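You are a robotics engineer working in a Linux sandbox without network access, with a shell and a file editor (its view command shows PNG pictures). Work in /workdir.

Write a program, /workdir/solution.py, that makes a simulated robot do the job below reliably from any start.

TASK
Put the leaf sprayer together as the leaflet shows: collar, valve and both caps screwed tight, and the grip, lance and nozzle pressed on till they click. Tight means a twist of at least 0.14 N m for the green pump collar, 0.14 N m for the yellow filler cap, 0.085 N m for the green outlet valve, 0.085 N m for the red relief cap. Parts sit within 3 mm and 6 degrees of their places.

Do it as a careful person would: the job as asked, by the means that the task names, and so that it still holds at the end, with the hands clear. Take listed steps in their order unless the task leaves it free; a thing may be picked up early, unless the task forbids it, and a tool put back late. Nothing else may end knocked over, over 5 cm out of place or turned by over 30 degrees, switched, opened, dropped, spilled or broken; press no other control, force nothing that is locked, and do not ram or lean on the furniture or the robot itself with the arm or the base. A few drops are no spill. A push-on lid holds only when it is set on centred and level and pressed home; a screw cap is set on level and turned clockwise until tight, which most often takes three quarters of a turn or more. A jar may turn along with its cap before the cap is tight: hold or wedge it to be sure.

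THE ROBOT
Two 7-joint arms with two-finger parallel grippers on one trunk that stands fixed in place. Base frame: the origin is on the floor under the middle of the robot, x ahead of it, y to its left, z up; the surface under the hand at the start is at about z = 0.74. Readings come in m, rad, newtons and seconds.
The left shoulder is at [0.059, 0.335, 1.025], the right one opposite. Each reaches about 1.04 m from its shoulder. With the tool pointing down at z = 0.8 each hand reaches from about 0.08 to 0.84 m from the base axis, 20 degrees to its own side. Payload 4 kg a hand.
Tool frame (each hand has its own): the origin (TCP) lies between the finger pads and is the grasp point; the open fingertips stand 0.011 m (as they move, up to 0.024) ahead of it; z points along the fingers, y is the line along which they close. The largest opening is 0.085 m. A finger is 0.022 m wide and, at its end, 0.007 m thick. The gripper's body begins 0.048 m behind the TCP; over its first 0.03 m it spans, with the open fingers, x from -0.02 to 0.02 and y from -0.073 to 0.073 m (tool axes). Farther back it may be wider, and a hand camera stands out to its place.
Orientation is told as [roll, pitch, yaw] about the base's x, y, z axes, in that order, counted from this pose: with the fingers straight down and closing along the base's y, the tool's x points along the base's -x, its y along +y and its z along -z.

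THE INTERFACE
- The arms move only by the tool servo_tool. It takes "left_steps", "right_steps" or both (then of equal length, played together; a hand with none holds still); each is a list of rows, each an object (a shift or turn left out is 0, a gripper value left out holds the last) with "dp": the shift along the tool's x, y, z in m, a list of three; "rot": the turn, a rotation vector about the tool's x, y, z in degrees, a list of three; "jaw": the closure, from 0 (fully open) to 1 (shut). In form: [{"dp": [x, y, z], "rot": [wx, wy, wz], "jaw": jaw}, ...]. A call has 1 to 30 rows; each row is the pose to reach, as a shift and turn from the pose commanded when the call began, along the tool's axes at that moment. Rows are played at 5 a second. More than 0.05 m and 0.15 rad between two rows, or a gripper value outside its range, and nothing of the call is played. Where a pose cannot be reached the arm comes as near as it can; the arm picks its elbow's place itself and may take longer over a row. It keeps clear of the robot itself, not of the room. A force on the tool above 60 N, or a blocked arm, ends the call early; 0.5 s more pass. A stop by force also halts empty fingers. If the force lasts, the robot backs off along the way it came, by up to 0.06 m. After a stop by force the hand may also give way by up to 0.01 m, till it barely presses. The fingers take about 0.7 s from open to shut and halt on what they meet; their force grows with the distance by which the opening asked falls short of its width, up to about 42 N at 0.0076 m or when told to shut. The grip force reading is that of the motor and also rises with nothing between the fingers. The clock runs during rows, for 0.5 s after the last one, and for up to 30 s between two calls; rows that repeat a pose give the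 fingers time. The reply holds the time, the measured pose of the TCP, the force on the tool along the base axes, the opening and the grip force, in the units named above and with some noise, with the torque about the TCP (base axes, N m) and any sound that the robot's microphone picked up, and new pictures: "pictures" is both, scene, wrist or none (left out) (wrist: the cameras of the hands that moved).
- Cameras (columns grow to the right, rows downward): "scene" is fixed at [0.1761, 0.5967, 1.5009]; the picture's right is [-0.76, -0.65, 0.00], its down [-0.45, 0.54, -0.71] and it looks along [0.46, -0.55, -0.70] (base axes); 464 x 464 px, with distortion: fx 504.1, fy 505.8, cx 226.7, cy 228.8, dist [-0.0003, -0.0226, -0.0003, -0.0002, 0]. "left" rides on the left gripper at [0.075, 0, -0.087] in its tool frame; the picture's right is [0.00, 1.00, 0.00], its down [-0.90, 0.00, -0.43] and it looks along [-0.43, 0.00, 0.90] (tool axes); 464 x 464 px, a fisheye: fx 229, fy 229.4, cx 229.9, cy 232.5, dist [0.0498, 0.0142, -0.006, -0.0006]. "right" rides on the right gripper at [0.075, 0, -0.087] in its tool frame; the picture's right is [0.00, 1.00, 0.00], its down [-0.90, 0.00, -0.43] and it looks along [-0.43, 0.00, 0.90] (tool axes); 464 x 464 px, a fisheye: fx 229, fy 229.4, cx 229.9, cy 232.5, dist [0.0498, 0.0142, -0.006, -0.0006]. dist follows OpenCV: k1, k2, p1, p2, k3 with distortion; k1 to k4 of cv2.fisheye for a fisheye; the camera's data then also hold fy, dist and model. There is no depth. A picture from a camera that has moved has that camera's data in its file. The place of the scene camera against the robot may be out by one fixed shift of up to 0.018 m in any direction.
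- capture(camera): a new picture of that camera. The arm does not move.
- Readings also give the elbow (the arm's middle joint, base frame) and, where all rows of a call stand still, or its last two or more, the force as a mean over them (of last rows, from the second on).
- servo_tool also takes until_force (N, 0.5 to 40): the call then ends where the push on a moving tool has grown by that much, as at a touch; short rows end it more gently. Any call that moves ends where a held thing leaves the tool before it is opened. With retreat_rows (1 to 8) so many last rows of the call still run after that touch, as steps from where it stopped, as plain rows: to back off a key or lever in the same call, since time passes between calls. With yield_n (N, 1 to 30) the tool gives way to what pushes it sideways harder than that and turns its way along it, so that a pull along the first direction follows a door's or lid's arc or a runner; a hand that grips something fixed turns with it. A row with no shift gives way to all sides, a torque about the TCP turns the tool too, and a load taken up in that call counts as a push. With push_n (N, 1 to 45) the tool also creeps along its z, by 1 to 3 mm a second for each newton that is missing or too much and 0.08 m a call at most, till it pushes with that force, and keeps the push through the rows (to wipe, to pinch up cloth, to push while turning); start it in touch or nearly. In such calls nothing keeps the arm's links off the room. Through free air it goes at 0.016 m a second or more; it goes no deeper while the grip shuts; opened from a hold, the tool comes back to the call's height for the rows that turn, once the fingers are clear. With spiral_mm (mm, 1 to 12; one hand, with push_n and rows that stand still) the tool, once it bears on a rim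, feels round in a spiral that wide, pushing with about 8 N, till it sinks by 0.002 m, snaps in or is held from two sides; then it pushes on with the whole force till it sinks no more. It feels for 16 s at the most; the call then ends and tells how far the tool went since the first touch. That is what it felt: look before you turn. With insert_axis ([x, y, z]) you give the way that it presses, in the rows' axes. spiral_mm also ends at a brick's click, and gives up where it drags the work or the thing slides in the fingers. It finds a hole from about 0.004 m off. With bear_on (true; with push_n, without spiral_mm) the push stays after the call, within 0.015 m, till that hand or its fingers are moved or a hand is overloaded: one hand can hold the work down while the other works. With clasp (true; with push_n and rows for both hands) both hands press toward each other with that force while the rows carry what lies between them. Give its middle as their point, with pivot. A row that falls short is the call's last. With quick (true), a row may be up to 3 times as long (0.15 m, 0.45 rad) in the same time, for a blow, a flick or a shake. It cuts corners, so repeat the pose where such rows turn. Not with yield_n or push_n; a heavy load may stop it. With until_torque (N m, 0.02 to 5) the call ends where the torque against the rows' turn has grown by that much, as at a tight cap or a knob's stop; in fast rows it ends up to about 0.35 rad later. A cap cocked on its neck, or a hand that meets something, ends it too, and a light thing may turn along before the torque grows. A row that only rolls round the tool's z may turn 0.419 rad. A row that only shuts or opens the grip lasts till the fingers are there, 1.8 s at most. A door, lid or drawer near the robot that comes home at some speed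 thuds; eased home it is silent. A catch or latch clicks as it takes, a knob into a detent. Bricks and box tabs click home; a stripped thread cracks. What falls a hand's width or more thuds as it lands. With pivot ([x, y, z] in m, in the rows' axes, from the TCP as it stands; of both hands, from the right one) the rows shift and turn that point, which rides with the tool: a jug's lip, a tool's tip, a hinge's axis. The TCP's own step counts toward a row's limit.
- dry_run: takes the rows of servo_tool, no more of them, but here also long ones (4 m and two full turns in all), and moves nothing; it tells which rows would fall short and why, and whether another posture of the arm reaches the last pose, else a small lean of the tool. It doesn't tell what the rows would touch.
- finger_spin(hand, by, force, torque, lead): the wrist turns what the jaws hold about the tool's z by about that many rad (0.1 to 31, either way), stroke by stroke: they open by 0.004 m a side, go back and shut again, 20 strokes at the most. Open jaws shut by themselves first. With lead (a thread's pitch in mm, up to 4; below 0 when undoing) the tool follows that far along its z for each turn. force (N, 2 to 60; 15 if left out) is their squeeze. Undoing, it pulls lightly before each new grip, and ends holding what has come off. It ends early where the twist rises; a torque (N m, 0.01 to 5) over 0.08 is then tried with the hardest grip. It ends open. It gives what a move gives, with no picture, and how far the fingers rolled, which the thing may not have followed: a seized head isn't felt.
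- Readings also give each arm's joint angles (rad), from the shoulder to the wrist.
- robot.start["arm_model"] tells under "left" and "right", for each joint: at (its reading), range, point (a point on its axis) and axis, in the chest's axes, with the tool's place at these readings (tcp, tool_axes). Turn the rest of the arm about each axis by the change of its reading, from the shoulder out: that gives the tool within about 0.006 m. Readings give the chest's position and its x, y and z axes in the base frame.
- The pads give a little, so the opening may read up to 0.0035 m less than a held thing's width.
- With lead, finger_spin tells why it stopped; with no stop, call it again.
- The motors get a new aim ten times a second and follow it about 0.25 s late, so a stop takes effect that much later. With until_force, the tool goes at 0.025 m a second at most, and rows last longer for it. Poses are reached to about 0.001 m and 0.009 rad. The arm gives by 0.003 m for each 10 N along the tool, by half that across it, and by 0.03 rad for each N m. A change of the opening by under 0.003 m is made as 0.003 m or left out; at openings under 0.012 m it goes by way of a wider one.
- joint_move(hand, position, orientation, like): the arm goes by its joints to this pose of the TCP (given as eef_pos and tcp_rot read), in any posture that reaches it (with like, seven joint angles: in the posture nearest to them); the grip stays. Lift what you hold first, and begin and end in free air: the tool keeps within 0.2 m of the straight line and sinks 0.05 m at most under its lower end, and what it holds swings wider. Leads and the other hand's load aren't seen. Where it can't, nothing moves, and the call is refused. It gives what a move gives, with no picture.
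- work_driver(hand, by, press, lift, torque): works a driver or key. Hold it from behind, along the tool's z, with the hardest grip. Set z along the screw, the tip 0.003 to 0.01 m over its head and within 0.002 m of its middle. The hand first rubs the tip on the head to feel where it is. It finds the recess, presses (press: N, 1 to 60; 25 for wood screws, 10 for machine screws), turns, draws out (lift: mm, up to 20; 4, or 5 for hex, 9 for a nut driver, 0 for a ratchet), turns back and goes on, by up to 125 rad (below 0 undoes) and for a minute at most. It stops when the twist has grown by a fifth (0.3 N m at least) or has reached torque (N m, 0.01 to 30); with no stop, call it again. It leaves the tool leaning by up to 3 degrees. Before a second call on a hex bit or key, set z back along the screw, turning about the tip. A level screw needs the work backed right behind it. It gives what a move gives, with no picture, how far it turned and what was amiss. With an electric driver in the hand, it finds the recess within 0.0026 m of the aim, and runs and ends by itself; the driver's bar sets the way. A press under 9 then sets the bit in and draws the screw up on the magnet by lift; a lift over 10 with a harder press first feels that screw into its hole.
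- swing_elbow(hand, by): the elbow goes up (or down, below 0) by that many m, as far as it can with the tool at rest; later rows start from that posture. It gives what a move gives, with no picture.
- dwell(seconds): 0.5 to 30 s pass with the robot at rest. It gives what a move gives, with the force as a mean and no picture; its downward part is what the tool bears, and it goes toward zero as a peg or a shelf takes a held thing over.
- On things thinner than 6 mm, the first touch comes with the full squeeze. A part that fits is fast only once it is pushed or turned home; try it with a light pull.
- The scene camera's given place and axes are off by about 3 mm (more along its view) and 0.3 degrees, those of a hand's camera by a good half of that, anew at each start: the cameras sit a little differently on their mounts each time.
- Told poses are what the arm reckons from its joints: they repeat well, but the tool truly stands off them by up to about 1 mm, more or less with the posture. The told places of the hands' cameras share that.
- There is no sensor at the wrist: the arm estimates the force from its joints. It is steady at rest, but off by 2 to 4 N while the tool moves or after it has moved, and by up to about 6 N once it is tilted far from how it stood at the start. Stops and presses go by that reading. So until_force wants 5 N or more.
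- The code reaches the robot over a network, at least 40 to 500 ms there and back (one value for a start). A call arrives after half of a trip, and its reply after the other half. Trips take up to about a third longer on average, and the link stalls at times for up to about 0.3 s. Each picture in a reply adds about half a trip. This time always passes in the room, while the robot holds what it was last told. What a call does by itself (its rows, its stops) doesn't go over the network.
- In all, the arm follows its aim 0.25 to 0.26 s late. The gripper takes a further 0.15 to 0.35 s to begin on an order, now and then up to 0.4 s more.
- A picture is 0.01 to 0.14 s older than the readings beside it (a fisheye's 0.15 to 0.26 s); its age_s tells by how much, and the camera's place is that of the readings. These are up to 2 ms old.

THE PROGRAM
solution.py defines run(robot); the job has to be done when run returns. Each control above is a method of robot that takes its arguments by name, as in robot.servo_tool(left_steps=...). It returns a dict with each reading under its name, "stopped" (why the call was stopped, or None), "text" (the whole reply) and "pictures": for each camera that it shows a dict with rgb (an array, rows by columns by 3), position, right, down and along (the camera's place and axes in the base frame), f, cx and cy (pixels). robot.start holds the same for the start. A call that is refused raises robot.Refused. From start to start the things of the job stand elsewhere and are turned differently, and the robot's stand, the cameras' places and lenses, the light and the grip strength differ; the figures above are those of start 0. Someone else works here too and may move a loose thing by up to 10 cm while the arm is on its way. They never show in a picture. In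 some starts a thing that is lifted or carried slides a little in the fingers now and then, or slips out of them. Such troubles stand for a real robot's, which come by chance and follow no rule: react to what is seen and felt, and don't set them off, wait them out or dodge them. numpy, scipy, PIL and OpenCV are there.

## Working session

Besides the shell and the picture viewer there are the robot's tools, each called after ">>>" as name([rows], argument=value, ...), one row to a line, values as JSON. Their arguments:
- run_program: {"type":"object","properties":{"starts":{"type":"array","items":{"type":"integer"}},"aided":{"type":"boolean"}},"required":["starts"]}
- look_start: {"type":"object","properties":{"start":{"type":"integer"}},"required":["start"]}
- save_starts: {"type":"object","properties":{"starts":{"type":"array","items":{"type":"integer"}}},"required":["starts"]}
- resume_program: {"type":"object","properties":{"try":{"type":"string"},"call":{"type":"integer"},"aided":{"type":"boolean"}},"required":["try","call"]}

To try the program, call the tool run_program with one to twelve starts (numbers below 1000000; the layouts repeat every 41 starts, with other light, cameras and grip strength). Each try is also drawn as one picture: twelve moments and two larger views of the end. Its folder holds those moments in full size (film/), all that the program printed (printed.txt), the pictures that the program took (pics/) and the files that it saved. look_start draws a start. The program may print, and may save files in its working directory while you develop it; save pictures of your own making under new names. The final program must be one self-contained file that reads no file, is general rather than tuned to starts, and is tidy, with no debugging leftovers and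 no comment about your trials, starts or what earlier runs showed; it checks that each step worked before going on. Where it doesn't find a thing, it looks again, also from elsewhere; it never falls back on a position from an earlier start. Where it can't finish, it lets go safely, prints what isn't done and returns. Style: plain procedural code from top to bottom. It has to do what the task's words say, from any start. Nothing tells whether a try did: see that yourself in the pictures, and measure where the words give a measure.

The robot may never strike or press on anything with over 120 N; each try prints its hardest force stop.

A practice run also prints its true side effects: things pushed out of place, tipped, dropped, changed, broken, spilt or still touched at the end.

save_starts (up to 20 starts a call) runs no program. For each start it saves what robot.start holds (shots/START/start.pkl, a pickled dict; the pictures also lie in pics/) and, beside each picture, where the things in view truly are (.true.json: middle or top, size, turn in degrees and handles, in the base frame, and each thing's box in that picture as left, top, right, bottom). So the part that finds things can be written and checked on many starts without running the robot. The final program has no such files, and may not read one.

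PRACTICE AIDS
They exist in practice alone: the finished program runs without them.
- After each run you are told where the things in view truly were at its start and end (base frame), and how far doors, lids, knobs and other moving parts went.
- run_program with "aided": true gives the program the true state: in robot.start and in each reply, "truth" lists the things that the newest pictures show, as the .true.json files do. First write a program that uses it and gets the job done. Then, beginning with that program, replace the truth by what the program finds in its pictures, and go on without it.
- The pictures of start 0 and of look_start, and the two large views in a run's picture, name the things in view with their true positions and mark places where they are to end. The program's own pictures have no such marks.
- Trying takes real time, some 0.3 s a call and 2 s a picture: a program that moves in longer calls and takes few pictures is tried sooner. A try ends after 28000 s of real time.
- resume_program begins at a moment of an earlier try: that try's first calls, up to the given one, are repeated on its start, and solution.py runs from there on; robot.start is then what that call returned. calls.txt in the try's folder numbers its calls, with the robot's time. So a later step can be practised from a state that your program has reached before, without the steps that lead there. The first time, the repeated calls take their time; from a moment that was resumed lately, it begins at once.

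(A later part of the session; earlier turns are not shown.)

```bash
cd /workdir; cat src/e_vision.py src/f_find.py
```

```text
# ---------------------------------------------------------------- seeing

def developed(hand, shot):
    """A picture from a hand camera, with what is needed to measure in it."""
    axes = np.array([shot["right"], shot["down"], shot["along"]], float)
    return SimpleNamespace(hand=hand, rgb=np.float32(shot["rgb"]), told=pose(np.multiply(shot["position"], 1000), axes.T),
                           focal=np.array([shot["f"], shot["fy"]]), centre=np.array([shot["cx"], shot["cy"]]),
                           lens=np.r_[shot["dist"][::-1], 1], hands=np.vstack([hand_solids(h) for h in HANDS]))


def camera(picture):
    return picture.told @ state.mount[picture.hand]


def project(picture, points):
    p = carry(inverse(camera(picture)), points)
    off_axis = np.arctan2(np.hypot(p[..., 0], p[..., 1]), p[..., 2])[..., None]
    return picture.centre + picture.focal * unit(p[..., :2]) * off_axis * np.polyval(picture.lens, off_axis ** 2)


def sight(picture, pixel):
    """The direction in which the camera sees this pixel."""
    p, table = (pixel - picture.centre) / picture.focal, np.linspace(0, 1.5, 300)
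    off_axis = np.interp(np.linalg.norm(p), table * np.polyval(picture.lens, table ** 2), table)
    return camera(picture)[:3, :3] @ np.r_[unit(p) * np.sin(off_axis), np.cos(off_axis)]


def in_frame(picture, pixels):
    inside = ((pixels > 3) & (pixels < np.array(picture.rgb.shape[1::-1]) - 4)).all(-1)
    return inside & (np.linalg.norm((pixels - picture.centre) / picture.focal, axis=-1) < 1.14)


def shades(picture, pixels):
    """The colours at a table of pixels, as shares of white."""
    rgb = cv2.remap(picture.rgb, np.float32(pixels), None, cv2.INTER_LINEAR, borderMode=cv2.BORDER_REPLICATE)
    return rgb / state.white[picture.hand]


def likeness(colour, rgb):
    """From 0 to 1: how well a table of shades matches the colour."""
    h, s, v = cv2.split(cv2.cvtColor(np.float32(rgb), cv2.COLOR_RGB2HSV))
    return np.clip(0.5 + np.minimum.reduce(COLOURS[colour](np.where(h > 290, h - 360, h), s, v)), 0, 1)


def circle(frame, z, r, kind):
    """Points on a rim, their tangents and their kind."""
    a = np.linspace(0, 2 * np.pi, int(14 + 1.3 * r), endpoint=False)
    radial = np.c_[np.cos(a), np.sin(a), 0 * a]
    return carry(frame, r * radial + z * Z), np.cross(Z, radial) @ frame[:3, :3].T, np.full(len(a), kind, "U8")


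@functools.lru_cache(None)
def drawing(name):
    """What the camera can make out of a thing: its rims, its turned pieces and its solids."""
    if name == "tank":
        r, rims, pieces = 9, [circle(pose((*neck, 0)), *bore, "hole") for neck, bore in BORES.items()], []
        for a, across, along in ((0, 60, 100), (90, 100, 60), (180, 60, 100), (270, 100, 60)):
            frame = turn(Z, a) @ pose((across - r, 0, TANK_HEIGHT - r)) @ turn(X, 90)
            pieces.append((frame, (r - along, along - r, r), "white"))
        solids = [box(-60, 60, r - 100, 100 - r, 0, TANK_HEIGHT - r), box(r - 60, 60 - r, -100, 100, 0, TANK_HEIGHT - r),
                  box(r - 60, 60 - r, r - 100, 100 - r, 0, TANK_HEIGHT)]
        solids += [placed(frame, cylinder(r, *section[:2]))[0] for frame, section, _ in pieces]
        solids += [cylinder(NECKS[neck][-1][2], TANK_HEIGHT, bore[0], *neck) for neck, bore in BORES.items()]
        return rims, pieces, np.array(solids)
    pieces = turned_pieces(name)
    rims = [circle(frame, z, r, colour) for frame, s, colour in pieces for z, r in ((s[0], s[2]), (s[1], s[-1]))[len(s) - 3:]]
    rims += [circle(np.eye(4), z, r, "coral" if name == "seal" else "hole") for z, r in PARTS[name]["holes"]]
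    return rims, pieces, part_solids(name)


def outline(name, eye):
    """The edges of a thing as seen from the eye, in its own frame: points, outward directions and kinds.

    The kind is the thing's colour (or "plain") on its silhouette, "hole" on the rim of a dark hole, else "inner".
    """
    if name == "ball":
        centre = height(name) / 2 * Z
        facing = pose(centre, Rotation.align_vectors([eye - centre], [Z])[0].as_matrix())
        points, _, kinds = circle(facing, 0, height(name) / 2, "blue")
        return points, unit(points - centre), kinds
    rims, pieces, solids = drawing(name)
    curves = list(rims)
    for frame, s, colour in pieces:
        e, z = carry(inverse(frame), eye), np.linspace(s[0], s[1], int((s[1] - s[0]) / 3.5) + 3)[1:-1, None]
        slope = (s[-1] - s[2]) / (s[1] - s[0])
        cosine = (s[2] + slope * (e[2] - s[0])) / (np.hypot(e[0], e[1]) + 1e-9)
        for side in (1, -1) if abs(cosine) < 1 else ():
            a = np.arctan2(e[1], e[0]) + side * np.arccos(cosine)
            radial = np.array([np.cos(a), np.sin(a), 0])
            curves.append((carry(frame, (s[2] + slope * (z - s[0])) * radial + z * Z),
                           np.tile(frame[:3, :3] @ (Z + slope * radial), (len(z), 1)), np.full(len(z), colour, "U8")))
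    points, tangents, kinds = map(np.concatenate, zip(*curves))
    view = unit(points - eye)
    outward = unit(np.cross(tangents, view))
    plus, minus = (hidden(solids, eye, eye + 3 * (points + side * outward - eye)) for side in (0.8, -0.8))
    hole = kinds == "hole"
    flip = np.where(hole, (outward * np.cross(tangents, Z)).sum(1) < 0, plus & ~minus)
    outward[flip] *= -1
    kinds[(plus == minus) & ~hole] = "inner"
    keep = ~hidden(solids, eye, points - 0.5 * view, -0.25) & ((name != "tank") | (kinds != "inner"))
    return points[keep], outward[keep], kinds[keep]


def in_view(things, T, picture, blockers):
    """The edge points of the things (names and poses in the frame T) that the picture should show.

    Gives the points in that frame, their pixels, their outward directions in the picture, their kinds,
    and the share of all edge points that they make up.
    """
    eye, found, count = camera(picture)[:3, 3], [], 0
    for name, P in things.items():
        points, outward, kinds = outline(name, carry(inverse(T @ P), eye))
        points, outward, count = carry(P, points), outward @ P[:3, :3].T, count + len(points)
        for neighbour, Q in things.items():
            if neighbour != name and neighbour not in ("seal", "ball"):
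                keep = ~hidden(placed(Q, drawing(neighbour)[2]), carry(inverse(T), eye), points, -0.3)
                points, outward, kinds = points[keep], outward[keep], kinds[keep]
        found.append((points, outward, kinds))
    points, outward, kinds = map(np.concatenate, zip(*found))
    world = carry(T, points)
    pixels = project(picture, world)
    normals = unit(project(picture, carry(T, points + outward)) - pixels)
    keep = in_frame(picture, pixels) & ~hidden(picture.hands, eye, world, 1.2) & ~hidden(blockers, eye, world)
    return points[keep], pixels[keep], normals[keep], kinds[keep], keep.sum() / max(count, 1)


def across_edges(picture, pixels, normals, kinds, offsets):
    """Along lines across the edges: the shades, and their likeness to each edge's own colour."""
    rgb = shades(picture, pixels[:, None] + normals[:, None] * offsets[:, None])
    own = np.zeros(rgb.shape[:2])
    for colour in set(kinds) & set(COLOURS):
        own[kinds == colour] = likeness(colour, rgb[kinds == colour])
    return rgb, own


def matches(things, T, picture, blockers, reach, in_colour=True):
    """Pairs the edge points with edges in the picture within about reach pixels, and weighs each pair."""
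    points, pixels, normals, kinds, _ = in_view(things, T, picture, blockers)
    kinds[np.isin(kinds, [] if in_colour else list(COLOURS))] = "plain"
    if not len(points):
        return points, pixels, normals, kinds, np.zeros(0)
    offsets = np.arange(-1.5 * reach - 2, 1.5 * reach + 2.1, 0.5)
    rgb, own = across_edges(picture, pixels, normals, kinds, offsets)
    slope = 2 * ndimage.gaussian_filter1d(rgb, 1.1 + reach / 12, axis=1, order=1)
    light = slope.mean(2)
    strength = np.sqrt(light ** 2 + 2 * ((slope - light[..., None]) ** 2).sum(2))
    coloured = np.isin(kinds, list(COLOURS))
    inside, outside = (own[:, np.clip(np.arange(len(offsets)) + by, 0, len(offsets) - 1)] for by in (-3, 4))
    gate = np.where(coloured[:, None], 0.12 + 0.88 * inside * (1 - 0.8 * outside), 0.5 if reach < 5 else 0.25)
    gate[kinds == "hole"] = light[kinds == "hole"] > 0
    peak = (strength >= np.roll(strength, 1, 1)) & (strength > np.roll(strength, -1, 1))
    merit = peak * gate * np.tanh(strength / 0.09)
    best, row = (merit * np.exp(-(offsets / reach) ** 2))[:, 1:-1].argmax(1) + 1, np.arange(len(points))
    before, at, after = (strength[row, best + k] for k in (-1, 0, 1))
    found = offsets[best] + np.clip(0.25 * (before - after) / np.minimum(before - 2 * at + after, -1e-9), -0.25, 0.25)
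    return points, pixels + normals * found[:, None], normals, kinds, merit[row, best]


def astray(picture, T, pair):
    """By how many pixels each edge point stands outside the edge that it was paired with."""
    points, pixels, normals = pair[:3]
    return ((project(picture, carry(T, points)) - pixels) * normals).sum(1)


def fit(things, T, pictures, blockers, slack, pivot=None, reaches=(9, 6, 3, 2, 1.5), calibrate=False):
    """Moves the frame T till the edges of the things lie on those in the pictures.

    slack: how far it may be off, in mm along and in degrees about the axes of the pose pivot.
    With calibrate, the place of the camera on its hand is put right too.
    """
    pivot = T if pivot is None else pivot
    slack = np.r_[slack, 0.4, [1.5, 1.5, 1.5, 0.15, 0.15, 0.15] if calibrate else []]
    x, lever = np.zeros(len(slack)), inverse(pivot) @ T

    def moved(x):
        if calibrate:
            state.mount[pictures[0].hand] = nudged(np.eye(4), x[7:])
        return pivot @ nudged(np.eye(4), x[:6]) @ lever

    def misfit(x):
        T = moved(x)
        return np.concatenate([astray(picture, T, pair) + x[6] * (pair[3] != "hole") * (pair[3] != "inner")
                               for picture, pair in zip(pictures, pairs)])

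    for reach in reaches:
        pairs = [matches(things, moved(x), picture, blockers, reach) for picture in pictures]
        weights, r, step = np.concatenate([pair[-1] for pair in pairs]), misfit(x), 0 * x
        J = np.array([(misfit(x + 0.02 * d) - r) / 0.02 for d in np.eye(len(x))]).T
        for spread in np.array([1, 0.7, 0.5, 0.35, 0.35, 0.35]) * reach:
            w = weights / (1 + ((r + J @ step) / spread) ** 2) * 1.5 / (1 + reach)
            prior = 1 / (slack ** 2 + (x + step) ** 2 / 6)
            step = np.linalg.solve(J.T * w @ J + np.diag(prior), -J.T * w @ r - prior * x)
        x = x + step
    return moved(x)


def overlap(name, T, picture, blockers):
    """A rough measure, from 0 to 1, of how well a patch of the part's colour fills its silhouette."""
    _, pixels, normals, kinds, share = in_view({name: np.eye(4)}, T, picture, blockers)
    coloured = np.isin(kinds, list(COLOURS))
    if coloured.sum() < 6:
        return 0
    own = across_edges(picture, pixels, normals, kinds, np.array([-3.5, -1.5, 1.5, 3.5]))[1][coloured]
    return (own @ [0.5, 0.5, -0.5, -0.5]).mean() * share ** 0.3


def support(things, T, pictures, blockers, in_colour=True):
    """From 0 to 1: how closely the edges of the things lie on edges (of the right colour) in the pictures."""
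    votes = weights = 0
    for picture in pictures:
        pair = matches(things, T, picture, blockers, 2, in_colour)
        kinds, nearness = pair[3], 200 / np.linalg.norm(camera(picture)[:3, 3] - T[:3, 3])
        vote = np.minimum(pair[4] * np.where(np.isin(kinds, ("plain", "inner")), 2, 1.2), 1)
        vote = vote / (1 + (astray(picture, T, pair) / 1.3) ** 4)
        weight = np.where(kinds == "inner", 0.3, 1) * nearness
        votes, weights = votes + weight @ np.where(kinds == "inner", 0.4 + 0.6 * vote, vote), weights + weight.sum()
    return votes / (weights + 3)


def share_shown(things, T, picture, blockers):
    return in_view(things, T, picture, blockers)[-1]


# ---------------------------------------------------------------- finding things in pictures

def assembly():
    return {"tank": np.eye(4), **state.mounted}


def balance_white(pictures):
    """Takes the brighter part of the tank's top for white."""
    top = carry(state.tank, [(x, y, TANK_HEIGHT) for x in (-46, -38, 38, 46) for y in (-88, -75, -30, 30, 75, 88)])
    seen = []
    for picture in pictures:
        pixels = project(picture, top)
        keep = in_frame(picture, pixels) & ~hidden(picture.hands, camera(picture)[:3, 3], top, 3)
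        seen.append(shades(picture, pixels[None])[0, keep])
    seen = np.vstack(seen)
    if len(seen) > 8:
        state.white[pictures[0].hand] *= np.median(seen[seen.min(1) >= np.percentile(seen.min(1), 60)], axis=0)


def search_tank(pictures):
    """Looks for the tank's white oblong in a view from above that is made of the pictures. Gives its pose or None."""
    grid = np.stack(np.meshgrid(np.arange(330, 950, 6), np.arange(-480, 480, 6), BOARD_TOP + TANK_HEIGHT), -1)[:, :, 0]
    votes, views = np.zeros((2, *grid.shape[:2]), np.float32)
    for picture in pictures:
        pixels = project(picture, grid)
        covered = hidden(picture.hands, camera(picture)[:3, 3], grid.reshape(-1, 3), 2).reshape(votes.shape)
        valid = in_frame(picture, pixels) & ~covered
        votes += valid * (2 * likeness("white", shades(picture, pixels)) - 1)
        views += valid
    guesses, patch = [], np.stack(np.meshgrid(*[np.arange(-150, 151, 6)] * 2, 0), -1)[:, :, 0]
    for yaw in range(0, 180, 6):
        beyond = (abs(patch @ turn(Z, yaw)[:3, :3]) - [60, 100, 99]).max(-1)
        match = cv2.filter2D(votes / np.maximum(views, 1), -1, np.float32((beyond < 0) * 1.6 - (beyond < 24) * 0.6))
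        at = np.unravel_index(match.argmax(), match.shape)
        guesses.append((match[at], pose(grid[at] - TANK_HEIGHT * Z) @ turn(Z, yaw)))
    found = [fit(assembly(), T @ turn(Z, flip), pictures, NOTHING, [15, 15, 0.5, 0.1, 0.1, 8], reaches=(14, 10, 6, 4, 2))
             for _, T in sorted(guesses, key=lambda g: -g[0])[:2] for flip in (0, 180)]
    scores = [support(assembly(), T, pictures, NOTHING) for T in found]
    return found[np.argmax(scores)] if max(scores) > 0.45 else None


@functools.lru_cache(None)
def resting_ways(name):
    """The ways in which a part can rest on a flat top: its tilt, and the height of its middle."""
    z, r = np.array([(s[k], s[2 - 3 * k]) for s in PARTS[name]["sections"] for k in (0, 1)]).T
    if name in ("ball", "seal"):
        return [(0, height(name) / 2)]
    tilts = np.radians(np.arange(181))[:, None]
    above = (r * np.sin(tilts) - (z - np.average(z, weights=r ** 2)) * np.cos(tilts)).max(1)
    low = np.flatnonzero(above == ndimage.minimum_filter1d(above, 9))
    return [(int(t), (r * np.sin(tilts[t]) - (z - height(name) / 2) * np.cos(tilts[t])).max()) for t in low]


def at_rest(name, way, place, yaw, spin=0):
    """The pose of a part that rests in this way with its middle above the place."""
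    return pose(place + way[1] * Z) @ turn(Z, yaw) @ turn(Y, way[0]) @ turn(Z, spin) @ pose(-height(name) / 2 * Z)


def resting_poses(name, place, count=12):
    for way in resting_ways(name):
        lying, sided = 0 < way[0] < 180, name == "nozzle"
        for yaw in np.linspace(0, 360, count, endpoint=False) if lying or sided else [0]:
            for spin in (79, -79) if lying and sided else [0]:
                yield at_rest(name, way, place, yaw, spin)


def patches(name, picture, blockers):
    """The patches in the picture that could be the part: their solid angles and the places of the floor under them."""
    coloured = [(s, colour) for s, colour in zip(PARTS[name]["sections"], PARTS[name]["colours"]) if colour]
    sizes = sum(2 * (s[1] - s[0]) * s[2] for s, _ in coloured), np.pi * max(s[2] for s, _ in coloured) ** 2
    mask = np.uint8(likeness(coloured[0][1], picture.rgb / state.white[picture.hand]) > 0.5)
    _, _, stats, centres = cv2.connectedComponentsWithStats(cv2.morphologyEx(mask, cv2.MORPH_CLOSE, np.ones((3, 3))))
    eye, blockers = camera(picture)[:3, 3], np.vstack([picture.hands, blockers])
    for area, centre in zip(stats[1:, 4] / picture.focal.prod(), centres[1:]):
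        way = sight(picture, centre) if area > 3e-4 and in_frame(picture, centre) else Z
        for level in (TABLE_TOP, BOARD_TOP, BOARD_TOP + TANK_HEIGHT) if way[2] < -0.3 else ():
            far = (level + 14 - eye[2]) / way[2]
            spot = eye + far * way
            if (250 < spot[0] < 1000 and abs(spot[1]) < 750 and 0.2 * min(sizes) < area * far ** 2 < 2 * sum(sizes)
                    and level in floors_near(spot) and not hidden(blockers, eye, (spot - 25 * way)[None])[0]):
                yield far, spot - 14 * Z, way


def guesses(name, picture, place, way):
    """Resting poses that put the coloured portion of the part on the line of sight."""
    pieces = [(carry(frame, (s[0] + s[1]) / 2 * Z), (s[1] - s[0]) * s[2])
              for frame, s, colour in turned_pieces(name) if colour != "plain"]
    centre = sum(p * area for p, area in pieces) / sum(area for _, area in pieces)
    eye = camera(picture)[:3, 3]
    for T in resting_poses(name, place):
        for c in carry(T, [centre, (height(name) - 4) * Z][:1 + (T[2, 2] > 0.99 and height(name) > 50)]):
            yield shifted(T, eye + way * (c[2] - eye[2]) / way[2] - c)


def measure(name, T, pictures, reaches=(9, 6, 3, 2, 1.5)):
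    """Fits a loose part to the pictures, both freely and as resting on a flat top. Gives the better score and pose."""
    things, blockers, swivel = {name: np.eye(4)}, screens(name), 0.1 if name == "ball" else 10
    free = fit(things, T, pictures, blockers, [8, 8, 2, swivel, swivel, 2 * swivel], pose(middle(name, T)), reaches)
    if name == "seal" and free[2, 2] < 0:
        free = free @ pose(height(name) * Z) @ turn(X, 180)
    centre, yaw = middle(name, free), heading(free[:3, 2])
    way = min(resting_ways(name), key=lambda w: abs(w[0] - angle(free[:3, 2], Z)))
    floors = floors_near(centre, 10 + height(name) / 2 * np.hypot(*free[:2, 2]) + PARTS[name]["sections"][0][2])
    place = np.r_[centre[:2], min(floors, key=lambda z: abs(z + way[1] - centre[2]))]
    spin = heading(at_rest(name, way, place, yaw)[:3, :3].T @ free[:3, 0])
    resting = at_rest(name, way, place, yaw, spin)
    slack = [5, 5, 0.1, swivel if 0 < way[0] < 180 else 0.1, 0.1, swivel]
    resting = fit(things, resting, pictures, blockers, slack, pose(middle(name, resting)) @ turn(Z, yaw), (5, 3, 2, 1.5))
    doubt = 0.94 if len(set(floors)) > 1 else 0.85
    return max((doubt * support(things, free, pictures, blockers), free),
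               (support(things, resting, pictures, blockers), resting), key=lambda f: f[0])


def best_views(name, T, pictures, count=4):
    blockers = screens(name)
    return sorted(pictures, key=lambda p: -share_shown({name: np.eye(4)}, T, p, blockers)
                  / np.linalg.norm(camera(p)[:3, 3] - T[:3, 3]))[:count]


def candidates(name, pictures):
    """Scores and poses for all that might be the part in the pictures."""
    blockers, groups = screens(name), []
    spots = [(*patch, picture) for picture in pictures for patch in patches(name, picture, blockers)]
    for _, place, way, picture in sorted(spots, key=lambda s: s[0]):
        group = next((g for g in groups if np.linalg.norm(g[0][1] - place) < 22), None)
        if group is None:
            groups.append([(picture, place, way)])
        else:
            group.append((picture, place, way))
    likely = [[state.board @ pose((x, y, 0))] for x, y, _, _ in STANDS if height(name) > 80]
    for group in groups:
        likely.append([])
        for picture, place, way in group[:2]:
            rough = [(overlap(name, T, picture, blockers), T) for T in guesses(name, picture, place, way)]
            likely[-1] += [T for score, T in sorted(rough, key=lambda r: r[0])[-4:] + rough[:1] if score > 0.15]
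    ranked = []
    for poses in filter(None, likely):
        views = best_views(name, poses[0], pictures, 3)
        rough = [(np.mean([overlap(name, T, p, blockers) for p in views]), T) for T in poses]
        ranked.append(sorted(rough, key=lambda r: -r[0]))
    for group in sorted(ranked, key=lambda g: -g[0][0])[:5]:
        tried = []
        for score, T in group:
            alike = any(gap(T, U)[1] < 20 and gap(T, U)[0] < 6 for U in tried)
            if score > 0.1 and not alike and (len(tried) < 3 or T[2, 2] > 0.99):
                tried.append(T)
                yield measure(name, T, best_views(name, T, pictures))


def search_parts(names, pictures):
    """Looks for the loose parts in the pictures and notes where they lie. The least doubtful part chooses first."""
    found = {name: sorted(candidates(name, pictures), key=lambda c: -c[0]) for name in names}
    while True:
        for name, options in found.items():
            taken = [placed(T, part_solids(n)) for n, T in state.loose.items()]
            options[:] = [(score, T) for score, T in options if score > 0.42 and name not in state.loose
                          and clearance(np.vstack(taken + [NOTHING]), carry(T, part_skin(name))) > -3]
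        leads = {name: options[0][0] - max([0.3] + [score for score, T in options if gap(T, options[0][1])[0] > 120])
                 for name, options in found.items() if options}
        if not leads:
            return
        name = max(leads, key=leads.get)
        state.loose[name] = found[name][0][1]
```

```bash
cd /workdir; cat src/g_look.py src/h_plan.py
```

```text
# ---------------------------------------------------------------- looking round

def photograph(hand):
    return developed(hand, state.robot.capture(camera=hand)["pictures"][hand])


def view(target, distance, hands=HANDS, unlike=(), slope=0):
    """Takes a hand to where it sees the target, if possible not as in the pictures unlike. Gives a list of pictures."""
    choice = viewpoint(np.array(target, float), distance, hands, [camera(p)[:3, 3] for p in unlike], slope)
    if not choice:
        return []
    travel(*choice)
    return [photograph(choice[0])]


def carried():
    """The solids of what the hands hold."""
    return np.vstack([NOTHING] + [placed(measured(h) @ H, part_solids(name)) for h, (name, H) in state.held.items()])


def track_tank(picture, guesses=()):
    """Updates the tank's pose from a picture that shows it about where it was, or at one of the guesses. False if not.

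    A view from the side tells the distance badly, so there the tank is taken to stand still unless it plainly does not.
    """
    things, held = assembly(), carried()
    starts = [shifted(T, (BOARD_TOP - T[2, 3]) * Z) for T in (state.tank, *guesses)]
    fits = [fit(things, T, [picture], held, [6, 6, 0.7, 0.1, 0.1, 4], reaches=(10, 6, 3, 2, 1.5)) for T in starts]
    score, T = max(((support(things, T, [picture], held), T) for T in fits), key=lambda f: f[0])
    if angle(camera(picture)[:3, 2], -Z) > 55:
        still = fit(things, starts[0], [picture], held, [0.2, 0.2, 0.7, 0.05, 0.05, 0.2], reaches=(3, 2, 1.5))
        if support(things, still, [picture], held) > score - 0.15:
            T = still
    if score > 0.45:
        state.tank = pose(T[:3, 3]) @ turn(Z, heading(T[:3, 0]))
    return score > 0.45


def find_tank(hands=HANDS):
    """Looks for the tank from high above, from one place after the other. Gives the last picture."""
    pictures = []
    for target in ((600, -50), (560, -200), (560, 150), (700, -100), (480, 0)):
        pictures += view((*target, BOARD_TOP + TANK_HEIGHT), 200, hands, pictures)
        T = search_tank(pictures) if pictures else None
        if T is not None:
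            state.tank = T
            return pictures[-1]
    raise Trouble("the tank is not to be seen")


def calibrate(hand):
    """Looks at the tank from three sides to learn the camera's white and its true place on the hand."""
    pictures = []
    for _ in range(3):
        pictures += view(carry(state.tank, 115 * Z), 55, [hand], pictures)
        if pictures and not track_tank(pictures[-1]):
            raise Trouble("the tank is not where it was")
    if len(pictures) > 1:
        balance_white(pictures)
        state.tank = fit(assembly(), shifted(state.tank, (BOARD_TOP - state.tank[2, 3]) * Z), pictures, NOTHING,
                         [6, 6, 0.5, 0.05, 0.05, 4], reaches=(6, 4, 3, 2, 1.5, 1.5), calibrate=True)
    return pictures


def survey():
    """Finds the tank, the board under it and the loose parts."""
    first = [developed(hand, state.reading["pictures"][hand]) for hand in HANDS]
    for picture in first:
        state.white[picture.hand] = np.float32([1.04, 1, 0.93]) * np.percentile(picture.rgb[..., 0], 97)
    state.tank = search_tank(first)
    if state.tank is None:
        find_tank()
    state.board = state.tank
    state.at_work = "left"
    for hand, side in (("right", -1), ("left", 1)):
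        for attempt in range(3):
            try:
                state.album += calibrate(hand)
                break
            except Trouble:
                find_tank()
        if gap(state.board, state.tank)[0] < 12:
            state.board = state.tank
        for x, y in ((130, 90), (70, 330), (-130, 330), (-150, 90)):
            state.album += view(carry(state.board, (x, side * y, 0)), 210, [hand])
    search_parts(list(PARTS), state.album)


def search_round(name, near):
    """Looks for a part in ever wider circles round a place, and then over the whole table. True if it is found."""
    state.loose.pop(name, None)
    state.album, state.lost[name] = [], near
    places = [near] * 2 + [carry(state.board, (x, y, 0)) for x in (-150, 110, -300) for y in (-330, -110, 110, 330)]
    for place in sorted(places, key=lambda p: np.linalg.norm(p - near)):
        state.album += view((*place[:2], floor_under(place)), 190, unlike=state.album[-1:] if place is near else ())
        if state.album:
            track_tank(state.album[-1])
            search_parts([name], state.album[-3:])
        if name in state.loose:
            return True
    return False


def look_closely(name, picture):
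    """Measures a loose part anew in a picture from nearby. False if it is not about where it was."""
    T = state.loose[name]
    earlier = [p for p in best_views(name, T, state.album, 3)
               if support({name: np.eye(4)}, T, [p], screens(name)) > 0.4]
    state.album.append(picture)
    T = measure(name, T, [picture] + earlier)[1]
    T = fit({name: np.eye(4)}, T, [picture], screens(name), [1.5, 1.5, 0.1, 0.3, 0.3, 3], pose(middle(name, T)), (3, 2, 1.5))
    if support({name: np.eye(4)}, T, [picture], screens(name)) < 0.4:
        return False
    state.loose[name] = spun_like(name, T, state.loose[name])
    return True


def look_in_hand(hand, picture):
    """Measures how the part sits in the fingers; that it has slid far is believed only where it is plain to see."""
    name, H = state.held[hand]
    tool, things = measured(hand), {name: np.eye(4)}
    contact = tool @ pose((tip(opening(hand)) - 6) * Z)
    swivel = 0.1 if name == "ball" else 1
    near = fit(things, tool @ H, [picture], NOTHING, [0.6, 0.5, 0.15, 0.3 * swivel, 0.6 * swivel, swivel], contact, (3, 2, 1.5))
    far = fit(things, tool @ H, [picture], NOTHING, [4, 1, 4, swivel, 9 * swivel, 6 * swivel], contact, (16, 12, 9, 6, 4, 3, 2, 1.5))
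    slid = support(things, far, [picture], NOTHING) > max(support(things, near, [picture], NOTHING) + 0.2, 0.5)
    state.held[hand] = name, spun_like(name, inverse(tool) @ (far if slid else near), H)


def relocate_tank(hands=HANDS):
    """Looks at the tank from above where it was, and searches for it if it is not there. Gives a picture of it."""
    pictures = view(carry(state.tank, 115 * Z), 110, hands)
    return pictures[0] if pictures and track_tank(pictures[0]) else find_tank(hands)


def look_at_rod(pictures):
    """The plunger leans in the barrel till the collar is on: measures which way. False if it is not there."""
    things, foot = {"plunger": np.eye(4)}, state.tank @ on_neck("plunger", PARTS["plunger"]["rest"]) @ pose(5 * Z)
    blockers = placed(state.tank, tank_solids("plunger"))
    leans = [(way, lean) for lean in (0.5, 2, 3.5, 5, 6.5, 8) for way in np.linspace(0, 360, int(4 * lean), endpoint=False)]
    poses = [foot @ turn(Z, way) @ turn(Y, lean) @ pose(-5 * Z) for way, lean in leans]
    poses = sorted(poses, key=lambda T: -support(things, T, pictures, blockers))[:5]
    poses = [fit(things, T, pictures, blockers, [0.4, 0.4, 1, 2, 2, 0.1], foot, (3, 2, 1.5)) for T in poses]
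    score, T = max(((support(things, T, pictures, blockers), T) for T in poses), key=lambda f: f[0])
    state.mounted["plunger"] = inverse(state.tank) @ T
    return score > 0.4


def look_at_seat(name, pictures):
    """Whether the pictures show a part sitting on its neck, level and low enough."""
    things, blockers = {name: np.eye(4)}, placed(state.tank, tank_solids(name))
    seat = state.tank @ state.mounted[name]
    T = fit(things, seat, pictures, blockers, [0.5, 0.5, 4, 1.5, 1.5, 10], seat @ pose(height(name) / 2 * Z))
    return support(things, T, pictures, blockers) > 0.38 and -7 < T[2, 3] - seat[2, 3] < 4.5 and angle(T[:3, 2], Z) < 12


# ---------------------------------------------------------------- choosing grasps

def grip_width(name):
    return PARTS[name]["width"]


def band_grasps(name, z0, z1, lean, across):
    """The shallowest grasps at this lean that touch half, three quarters and all of a band: their shares and poses."""
    width, full = grip_width(name), min(z1 - z0 - 1, 16)
    axis, wanted = np.arange(z0 + 0.25, z1, 0.5)[:, None] * Z, [max(share * full, 4.5) for share in (0.5, 0.75, 1)]
    solids = part_solids(name)[:-len(SPOUT) if name == "nozzle" else None]
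    levels = np.arange(z0 - 8, z1 + 8) if abs(lean) > 90 or z1 < height(name) / 1.9 else np.arange(z1 + 8, z0 - 8, -1)
    for level in levels:
        G = pose((-across, 17.55 * (name == "seal"), level)) @ turn(Y, lean) @ DOWNWARD @ pose(-tip(width) * Z)
        x, _, z = carry(inverse(G), axis).T
        contact = 0.5 * ((abs(x) < 10) & (z < tip(width) - 0.5) & (z > tip(width) - 36)).sum()
        if wanted and contact >= wanted[0]:
            wanted = [length for length in wanted if length > contact]
            if all(clearance(solids, carry(G, hand_shape(width + 1)[1]) + by * Z, 1) > -0.1 for by in (-1, 1)):
                yield min(contact / full, 1), G


@functools.lru_cache(None)
def grasps(name):
    """The ways to hold a part, cheapest first: a price, the tool's lean from the part's axis, its pose in the part's frame.

    The seal is pinched by its wall, all else across its axis.
    """
    found = []
    for lean in [0] + [sign * a for a in (8, 16, 24, 34, 45, 56, 68, 80, 90, 120, 135, 150) for sign in (1, -1)]:
        for depth in (1, 4, 7, 11) if abs(lean) > 30 else (4,):
            for band in PARTS[name]["bands"]:
                found += [(5 * (1 - share) + abs(lean) / 16 + (depth == 1), lean, G)
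                          for share, G in band_grasps(name, *band, lean, depth * np.sin(np.radians(lean)))]
    return sorted([g for g in found if name != "seal" or abs(g[1]) < 30], key=lambda g: g[0])


def backed(T, by):
    return T @ pose(-by * Z)


def slant(tool):
    return angle(tool[:3, 2], -Z)


def reachable(hand, poses):
    """The posture at the first of the poses, if the arm gets from there to the others too."""
    found = []
    for T in poses:
        found.append(posture(hand, T))
        if found[-1] is None or abs(found[-1] - found[0]).max() > 0.9:
            return None
    return found[0]


def crowding(name, T, width, solids, own):
    """A price for how near the hand comes to things as it opens to the width at T and backs away; None if it touches."""
    shut, wide = hand_shape(grip_width(name) + 1)[1], hand_shape(width)[1]
    floor, things = solids[:2], solids[2:]
    room = 8
    for U, points in ((T, shut), (T, wide), (backed(T, 18), wide), (backed(T, 40), wide)):
        seen = carry(U, points)
        if clearance(floor, seen, 2) < 0.7 or clearance(own, seen, 2) < (-0.2 if points is shut else 1.5):
            return None
        room = min(room, clearance(things, seen, 8))
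        if room < 1.2:
            return None
    return (8 - room) / 5


def spins(T, G):
    """The grasp G turned round the axis of a part at T: turns and tool poses, without those from below."""
    lying = abs(T[2, 2]) < 0.8
    for spin in heading(-T[2, :3]) * lying + np.arange(0, 360, 15):
        tool = T @ turn(Z, spin) @ G
        if tool[2, 2] < 0.1:
            yield spin, tool


def placings(hand, G, targets):
    """The tool poses within reach that bring a part, held in the grasp G, to one of the targets."""
    found = [SimpleNamespace(target=t, spin=spin, tool=tool, q=posture(hand, tool), checked=False)
             for t in targets for spin, tool in ([(0, t.pose @ G)] if t.fixed else spins(t.pose, G))]
    return [place for place in found if place.q is not None]


def room_to_place(name, hand, place, solids):
    """The price of the crowding where a part is set down; None if the hand cannot do it."""
    tool, rise = place.tool, place.target.rise
    if reachable(hand, [tool, backed(tool, 45), shifted(tool, rise * Z)]) is None:
        return None
    for up in np.arange(10, rise, 15):
        if clearance(solids, carry(shifted(tool, up * Z), hand_shape(grip_width(name))[1]), 3) < 2:
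            return None
    return crowding(name, tool, grip_width(name) + 7, solids, NOTHING)


def best_placing(name, hand, places, q, solids, limit=np.inf):
    """The price and the placing that is cheapest from the posture q; no placing if none is under the limit."""
    best = None
    for price, place in sorted(((effort(hand, p.q, q) + p.target.price, p) for p in places), key=lambda p: p[0]):
        if price >= limit:
            break
        if not place.checked:
            place.checked, place.crowding = True, room_to_place(name, hand, place, solids)
        if place.crowding is not None and price + place.crowding < limit:
            limit, best = price + place.crowding, place
    return limit, best


def plan_move(name, targets):
    """The best hand, grasp and opening with which to take a loose part to one of the targets, or None.

    A target has the part's lowest pose, the height from which it is lowered there, a price, and whether its turn is fixed.
    """
    P, solids, best, limit = state.loose[name], obstacles(name), None, np.inf
    own, sided = placed(P, part_solids(name)), name == "nozzle"
    for base, _, G in grasps(name):
        tools = [(spin, tool) for spin, tool in spins(P, G) if slant(tool) < 66] if base + 0.5 < limit else []
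        for hand in HANDS:
            picks = [(spin, tool, posture(hand, tool)) for spin, tool in tools]
            picks = [(base + 0.8 * (state.at_work == other(hand)) + effort(hand, q) + slant(tool) / 25, spin, tool, q)
                     for spin, tool, q in picks if q is not None]
            places, taken = None, 0
            for price, spin, tool, q in sorted(picks, key=lambda p: p[0]):
                if taken == (8 if sided else 2) or price >= limit:
                    break
                if reachable(hand, [tool, backed(tool, 45), shifted(tool, 35 * Z)]) is None:
                    continue
                if sided or places is None:
                    places = placings(hand, turn(Z, spin) @ G, targets)
                for width in grip_width(name) + np.array([16, 9]) if places else ():
                    tight = crowding(name, tool, width, solids, own)
                    if tight is not None:
                        taken, price = taken + 1, price + tight + (width < grip_width(name) + 16)
                        rest, place = best_placing(name, hand, places, q, solids, limit - price)
                        if place:
                            limit, best = price + rest, SimpleNamespace(hand=hand, grasp=turn(Z, spin) @ G, width=width)
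                        break
    return best


def plan_place(hand, targets):
    """The best placing for what the hand holds, or None."""
    name, H = state.held[hand]
    return best_placing(name, hand, placings(hand, inverse(H), targets), joints(hand), obstacles(name))[1]


def neck_targets(name):
    part = PARTS[name]
    low = (part["rest"] if "twist" in part else part.get("home", part["rest"])) + part["drop"]
    return [SimpleNamespace(pose=state.tank @ on_neck(name, low), rise=part["mouth"] + HOVER - low, fixed=name == "nozzle", price=0)]


def free_places(count):
    """Clear spots on the table or the board, in front of the tank where both arms reach."""
    things = obstacles()[2:]
    places = [np.array([x, y, floor_under((x, y, 0))]) for x in range(400, 620, 20) for y in range(-300, 301, 25)]
    places = [p for p in places if len(set(floors_near(p, 50))) == 1 and p[2] <= BOARD_TOP]
    merits = np.minimum(distances(things, np.array(places) + 10 * Z).min(0), 110) - [np.hypot(p[0] - 480, p[1]) / 8 for p in places]
    chosen = []
    for k in np.argsort(-merits):
        if len(chosen) < count and all(np.linalg.norm(places[k] - p) > 90 for p in chosen):
            chosen.append(places[k])
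    return chosen


def stopovers(name, lying):
    """Targets at which a part can be set down, to be taken up again in a better grasp."""
    radius = max(s[2] for s in PARTS[name]["sections"])
    if lying:
        poses = [(at_rest(name, (90, radius + up), place, yaw), up / 3)
                 for place in free_places(2) for yaw in (130, 180, 230) for up in (1, 9)]
    else:
        poses = [(pose(place + Z), 0) for place in free_places(3)]
    return [SimpleNamespace(pose=T, rise=HOVER, fixed=False, price=price) for T, price in poses]


def plan_stroke(name):
    """The best hand and grasp to turn a cap, the turn at which to begin, and how far the hand can go clockwise."""
    P, solids, best = state.tank @ on_neck(name, PARTS[name]["home"]), obstacles(name), None
    for base, lean, G in grasps(name):
        if abs(lean) > 30 or best and base + abs(lean) / 16 + 1 >= best.price:
            continue
        tools = [P @ turn(Z, yaw) @ G for yaw in range(0, 360, 10)]
        postures = {hand: [reachable(hand, [tool, backed(tool, 40)]) for tool in tools] for hand in HANDS}
        clear = [any(postures[hand][k] is not None for hand in HANDS)
                 and all(clearance(solids, carry(tool, hand_shape(grip_width(name) + extra)[1]), 4) > 3 for extra in (0, 9))
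                 for k, tool in enumerate(tools)]
        for hand in HANDS:
            run = []
            for k in range(72, -1, -1):
                q = postures[hand][k % 36]
                usable = q is not None and abs(q[5]) > 0.4 and clear[k % 36] and k > 0
                if run and not (usable and abs(q - run[-1][1]).max() < 0.4):
                    span = 10 * (run[0][0] - run[-1][0])
                    price = base + abs(lean) / 16 + 300 / (span + 1) + 0.8 * (state.at_work == other(hand))
                    if span >= 30 and (not best or price < best.price):
                        best = SimpleNamespace(price=price, hand=hand, grasp=G, yaw=10 * run[0][0], span=span)
                    run = []
                if usable:
                    run.append((k, q))
    return best
```

```bash
cd /workdir; cat src/i_steps.py
```

```text
# ---------------------------------------------------------------- handling the parts

def holds(hand, name):
    """Whether the fingers stand as far apart as the part is wide."""
    return -4.2 < opening(hand) - grip_width(name) < 1.8


def let_go(hand, extra=8):
    """Opens the fingers a little and backs away."""
    state.held.pop(hand, None)
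    set_jaws(hand, opening(hand) + extra)
    glide(hand, backed(state.aim[hand], 45), step=20)


def take(name, plan):
    """Measures a loose part from nearby, grips it and lifts it."""
    hand, before = plan.hand, state.loose[name]
    travel(hand, backed(before @ plan.grasp, 45), plan.width)
    if not look_closely(name, photograph(hand)):
        search_round(name, middle(name, before))
        raise Trouble("the %s was not where it had been" % name)
    tool = state.loose[name] @ plan.grasp
    far, bent = gap(before @ plan.grasp, tool)
    if far > 8 or bent > 10 or crowding(name, tool, plan.width, obstacles(name), NOTHING) is None:
        raise Trouble("the %s lies otherwise than it seemed" % name)
    if feel(hand, backed(tool, 36), tool) > 2.5:
        glide(hand, backed(tool, 45))
        raise Trouble("the fingers met something on their way to the %s" % name)
    set_jaws(hand, 0)
    if not holds(hand, name):
        let_go(hand, max(plan.width - opening(hand), 8))
        raise Trouble("the fingers missed the %s" % name)
    state.held[hand] = name, inverse(plan.grasp)
    del state.loose[name]
    glide(hand, shifted(state.aim[hand], 35 * Z), step=15)


def check_hold(hand):
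    """Looks how the part sits in the fingers. Gives the picture."""
    picture, name = photograph(hand), state.held[hand][0]
    if not holds(hand, name):
        raise Trouble("the %s has slipped" % name)
    look_in_hand(hand, picture)
    return picture


def tool_for(hand, T):
    """The tool's pose that brings the held part to T; a round part may keep its turn about its axis."""
    name, H = state.held[hand]
    return spun_like(name, T, state.aim[hand] @ H) @ inverse(H)


def bring(hand, targets):
    """Carries the held part to above the best of the targets. Gives the part's pose at that, and a picture."""
    name = state.held[hand][0]
    for attempt in range(3):
        place = plan_place(hand, targets)
        if place is None:
            raise Trouble("the %s cannot be set down in this grasp" % name)
        before = state.held[hand][1]
        travel(hand, shifted(place.tool, place.target.rise * Z))
        picture = check_hold(hand)
        far, bent = gap(inverse(before), inverse(state.held[hand][1]))
        if far < 2.5 and bent < 4:
            break
    return place.target.pose @ turn(Z, place.spin), picture


def set_down(hand, targets):
    """Puts the held part down at one of the targets and looks how it has come to rest."""
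    name = state.held[hand][0]
    target = bring(hand, targets)[0]
    feel(hand, tool_for(hand, shifted(target, -Z)), step=2.5)
    state.loose[name] = measured(hand) @ state.held[hand][1]
    let_go(hand)
    state.album = []
    if not look_closely(name, photograph(hand)):
        search_round(name, middle(name, state.loose[name]))


def put_away(hand):
    """Frees a hand after a mishap: what is still between its fingers is lowered onto a clear spot till it touches."""
    name = state.held[hand][0]
    try:
        place = opening(hand) > 2 and (plan_place(hand, stopovers(name, False)) or plan_place(hand, stopovers(name, True)))
        if place:
            travel(hand, shifted(place.tool, 40 * Z))
            feel(hand, shifted(place.tool, -Z))
    finally:
        state.lost[name] = middle(name, measured(hand) @ state.held[hand][1])
        let_go(hand)


def fetch(name):
    """Takes a part in a grasp that suits its place, setting it down on the way where that is needed. Gives the hand."""
    for attempt in range(3):
        if name not in state.loose and not search_round(name, state.lost.get(name, carry(state.board, -150 * X))):
            raise Trouble("the %s is not to be seen" % name)
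        plan = plan_move(name, neck_targets(name))
        if plan:
            take(name, plan)
            return plan.hand
        for targets in (stopovers(name, False), stopovers(name, True)):
            plan = plan_move(name, targets)
            if plan:
                break
        else:
            state.lost[name] = middle(name, state.loose.pop(name))
            raise Trouble("no hand can take the %s" % name)
        take(name, plan)
        set_down(plan.hand, targets)
    raise Trouble("no grasp suits the %s" % name)


# ---------------------------------------------------------------- setting the parts on

def held_height(hand):
    """The height above the tank's bottom of the held part's lower end."""
    return (inverse(state.tank) @ measured(hand) @ state.held[hand][1])[2, 3]


def way_in(name):
    """The poses through which a part goes onto its neck, in the tank's frame. The collar first meets the leaning rod."""
    part = PARTS[name]
    low = part["rest"] + (part["drop"] if name == "ball" else -6)
    if name != "collar":
        return [on_neck(name, z) for z in (part["mouth"] + 3, max(part["mouth"] - 5, low), low)]
    rod = carry(state.mounted["plunger"], height("plunger") * Z)
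    aside = (rod - on_neck(name, 0)[:3, 3]) * [1, 1, 0]
    return [shifted(on_neck(name, z), share * aside)
            for z, share in ((part["mouth"] + 3, 1), (rod[2] - 24, 1), (rod[2] - 32, 1), (rod[2] - 33, 0), (low, 0))]


def lower(hand, way, offset):
    """Lowers the held part along what is left of the way till it meets something: slowly where it enters."""
    poses, before = [], state.aim[hand]
    for T in way:
        if T[2, 3] < held_height(hand):
            tool = shifted(tool_for(hand, state.tank @ T), offset)
            poses, before = poses + line(before, tool, 2 if poses and gap(before, tool)[0] < 16 else 4.5), tool
    play(hand, poses, until_force=7)
    return held_height(hand)


def feel_for_hole(hand):
    """Bears lightly on a rim and goes round in a widening spiral. Gives the shift at which the part sank, or None."""
    touch, along = measured(hand), np.sqrt(np.arange(28) / 27)[:, None]
    spiral = 3.2 * along * (np.cos(15 * along) * X + np.sin(15 * along) * Y)
    for shifts in np.split(spiral, 7):
        play(hand, [pushing(hand, shifted(touch, by), 6) for by in shifts])
        if measured(hand)[2, 3] < touch[2, 3] - 2.5:
            return shifts[-2]
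    play(hand, [touch])
    return None


def insert(hand, name):
    """Sets the held part on its neck, and feels by how deep it goes whether it is in."""
    part, state.clicked = PARTS[name], False
    lowest, highest = part["rest"] - 4.5, part["rest"] + max(part["drop"], 1) + 2
    for attempt in range(3):
        if not track_tank(bring(hand, neck_targets(name))[1]):
            relocate_tank([hand])
            bring(hand, neck_targets(name))
        offset = 0 * X
        for rim in range(3):
            depth = lower(hand, way_in(name), offset)
            if state.clicked or lowest < depth < highest:
                return
            shift = feel_for_hole(hand) if depth > lowest and rim < 2 else None
            if shift is None:
                break
            offset = offset + shift
        glide(hand, shifted(state.aim[hand], max(part["mouth"] + 8 - held_height(hand), 5) * Z))
    if name == "plunger" and depth < lowest:
        take_back("ball")
    raise Trouble("the %s does not come to its seat" % name)


def ease_off(hand):
    """Takes the push off a tool that bears on something."""
    way = line(state.aim[hand], measured(hand), 6)
    play(hand, way + way[-1:])


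def press(hand):
    """Pushes straight down from where the tool stands, harder and harder till a click is heard."""
    for newtons in (16, 26, 36):
        if not state.clicked:
            way = line(state.aim[hand], pushing(hand, measured(hand), newtons), 3)
            play(hand, way + way[-1:] * 2)
    ease_off(hand)
    return state.clicked


def take_back(name):
    """Notes that a part is not on its neck after all."""
    state.lost[name] = middle(name, state.tank @ state.mounted.pop(name))


def sits(name, picture):
    """Looks whether a part sits on its neck: in the picture, and then from the side where that leaves a doubt."""
    pictures = [picture if track_tank(picture) else relocate_tank()]
    top = carry(state.tank @ state.mounted[name], (height(name) - 8) * Z)
    for look in range(3):
        if look:
            pictures += view(top, 55, unlike=pictures, slope=45)
        if name == "ball" or name != "plunger" and look_at_seat(name, pictures):
            return True
    return name == "plunger" and look_at_rod(pictures[-2:])


def check_seat(name, picture):
    """A part that was felt to go in, but is not seen on its neck and is found lying about, counts as loose again."""
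    if sits(name, picture):
        return
    seat = state.mounted[name]
    take_back(name)
    if search_round(name, state.lost[name]):
        raise Trouble("the %s does not sit right" % name)
    state.mounted[name] = seat


# ---------------------------------------------------------------- screwing

def wind(hand, tool, axis, degrees, newtons):
    """Bears down on the gripped cap and turns it clockwise. Gives the tool's new pose."""
    goal = pushing(hand, tool, newtons)
    if gap(goal, state.aim[hand])[0] > 2:
        play(hand, line(state.aim[hand], goal, 5) + [goal])
    way = [shifted(swung(tool, axis, -by), -by / 360 * THREAD_LEAD * Z)
           for by in np.linspace(0, degrees, int(np.ceil(degrees / 8)) + 1)[1:]]
    if not play(hand, [pushing(hand, T, newtons) for T in way + way[-1:]]):
        raise Trouble("the hand was stopped as it turned")
    return way[-1]


def tank_follows(hand, axis, degrees):
    """By how many degrees the tank has turned along with a cap."""
    before = state.tank
    if not track_tank(photograph(hand), [swung(before, axis, -by) for by in np.arange(min(degrees, 8), degrees + 1, 8)]):
        raise Trouble("the tank is not where it was")
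    return wrapped(heading(before[:3, 0]) - heading(state.tank[:3, 0]))


def stroke(name, plan, tool):
    """Grips the cap and turns it as far as the hand goes. True if it is tight then.

    The hand bears down meanwhile, so that friction holds the tank against twice the twist that is asked for.
    The cap is tight where the tank, so held, begins to turn along; that is watched for in small steps.
    """
    part, hand, axis, left = PARTS[name], plan.hand, (tool @ inverse(plan.grasp))[:3, 3], plan.span
    set_jaws(hand, 0)
    try:
        if not holds(hand, name):
            raise Trouble("the fingers missed the %s" % name)
        while left >= 4:
            degrees = min(left, np.clip(FREE_TURN - state.turned[name], 4, 110))
            tool = wind(hand, tool, axis, degrees, 2 * part["twist"] / TANK_HOLD - TANK_WEIGHT)
            followed = tank_follows(hand, axis, degrees)
            state.turned[name] += degrees - followed
            state.mounted[name][2, 3] = max(part["rest"] - state.turned[name] / 360 * THREAD_LEAD, part["home"])
            if followed > 0.55 * degrees and left < plan.span:
                return True
            left -= degrees
        return False
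    finally:
        ease_off(hand)
        set_jaws(hand, grip_width(name) + 9)
        settle(hand)


def screw(name):
    """Turns a cap clockwise, stroke by stroke, till it is tight."""
    plan = plan_stroke(name)
    if plan is None:
        raise Trouble("no hand can turn the %s" % name)
    hand = plan.hand

    def first_pose():
        return state.tank @ on_neck(name, state.mounted[name][2, 3]) @ turn(Z, plan.yaw) @ plan.grasp

    travel(hand, backed(first_pose(), 40), grip_width(name) + 9)
    for count in range(1000 // plan.span + 1):
        expected = first_pose()
        if not track_tank(photograph(hand)) or gap(expected, first_pose())[0] > (3.5 if count else 8):
            raise Trouble("the tank is not where it was")
        tool = first_pose()
        if feel(hand, *[backed(tool, 32)][count:], tool) > 2.5:
            raise Trouble("the fingers met something on their way to the %s" % name)
        if stroke(name, plan, tool):
            state.tight.add(name)
            glide(hand, backed(state.aim[hand], 40))
            return
        end = state.aim[hand]
        axis, back = (end @ inverse(plan.grasp))[:3, 3], (heading(tool[:3, 1]) - heading(end[:3, 1])) % 360
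        way = [swung(end, axis, by) for by in np.linspace(0, back, int(back / 8.2) + 2)[1:]]
        play(hand, way + way[-1:])
        settle(hand)
    raise Trouble("the %s does not get tight" % name)


# ---------------------------------------------------------------- the job

def is_pressed(name):
    return "home" in PARTS[name] and "twist" not in PARTS[name]


def mount(name):
    """One step of the leaflet."""
    part = PARTS[name]
    if name not in state.mounted:
        hand = fetch(name)
        insert(hand, name)
        if is_pressed(name) and not press(hand):
            raise Trouble("the %s does not click" % name)
        state.mounted[name], state.turned[name] = on_neck(name, part["home" if is_pressed(name) else "rest"]), 0
        if name == "collar":
            state.mounted["plunger"] = on_neck("plunger", PARTS["plunger"]["rest"])
        let_go(hand)
        if not is_pressed(name):
            check_seat(name, photograph(hand))
    if "twist" in part:
        screw(name)


def recover(name):
    """After a step has gone wrong: frees the hands, and looks at the tank and at the loose part that lies under this one."""
    for hand in list(state.held):
        put_away(hand)
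    picture = relocate_tank()
    below = [n for n in state.mounted if PARTS[n]["neck"] == PARTS[name]["neck"]]
    if below and "home" not in PARTS[below[-1]]:
        check_seat(below[-1], picture)


def begin(robot):
    state.robot, state.reading, state.clicked, state.at_work = robot, robot.start, False, None
    state.aim, state.mount = {hand: measured(hand) for hand in HANDS}, {hand: np.eye(4) for hand in HANDS}
    state.held, state.loose, state.lost, state.mounted, state.turned, state.white = {}, {}, {}, {}, {}, {}
    state.tank, state.board, state.album, state.tight = None, None, [], set()


def to_do():
    return [name for name, part in PARTS.items() if name not in (state.tight if "twist" in part else state.mounted)]


def attempt(step, *arguments):
    """Runs a step, and tells whether it went through."""
    try:
        step(*arguments)
    except Trouble as trouble:
        print("Trouble:", trouble)
        return False
    return True


def run(robot):
    begin(robot)
    if attempt(survey) or attempt(survey):
        tries = dict.fromkeys(PARTS, 0)
        while to_do() and tries[to_do()[0]] < 7:
            name = to_do()[0]
            tries[name] += 1
            if not attempt(mount, name):
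                attempt(recover, name)
    for hand in HANDS:
        attempt(park, hand)
    print("Not done: " + ", ".join(to_do()) if to_do() else "The sprayer is put together.")
```

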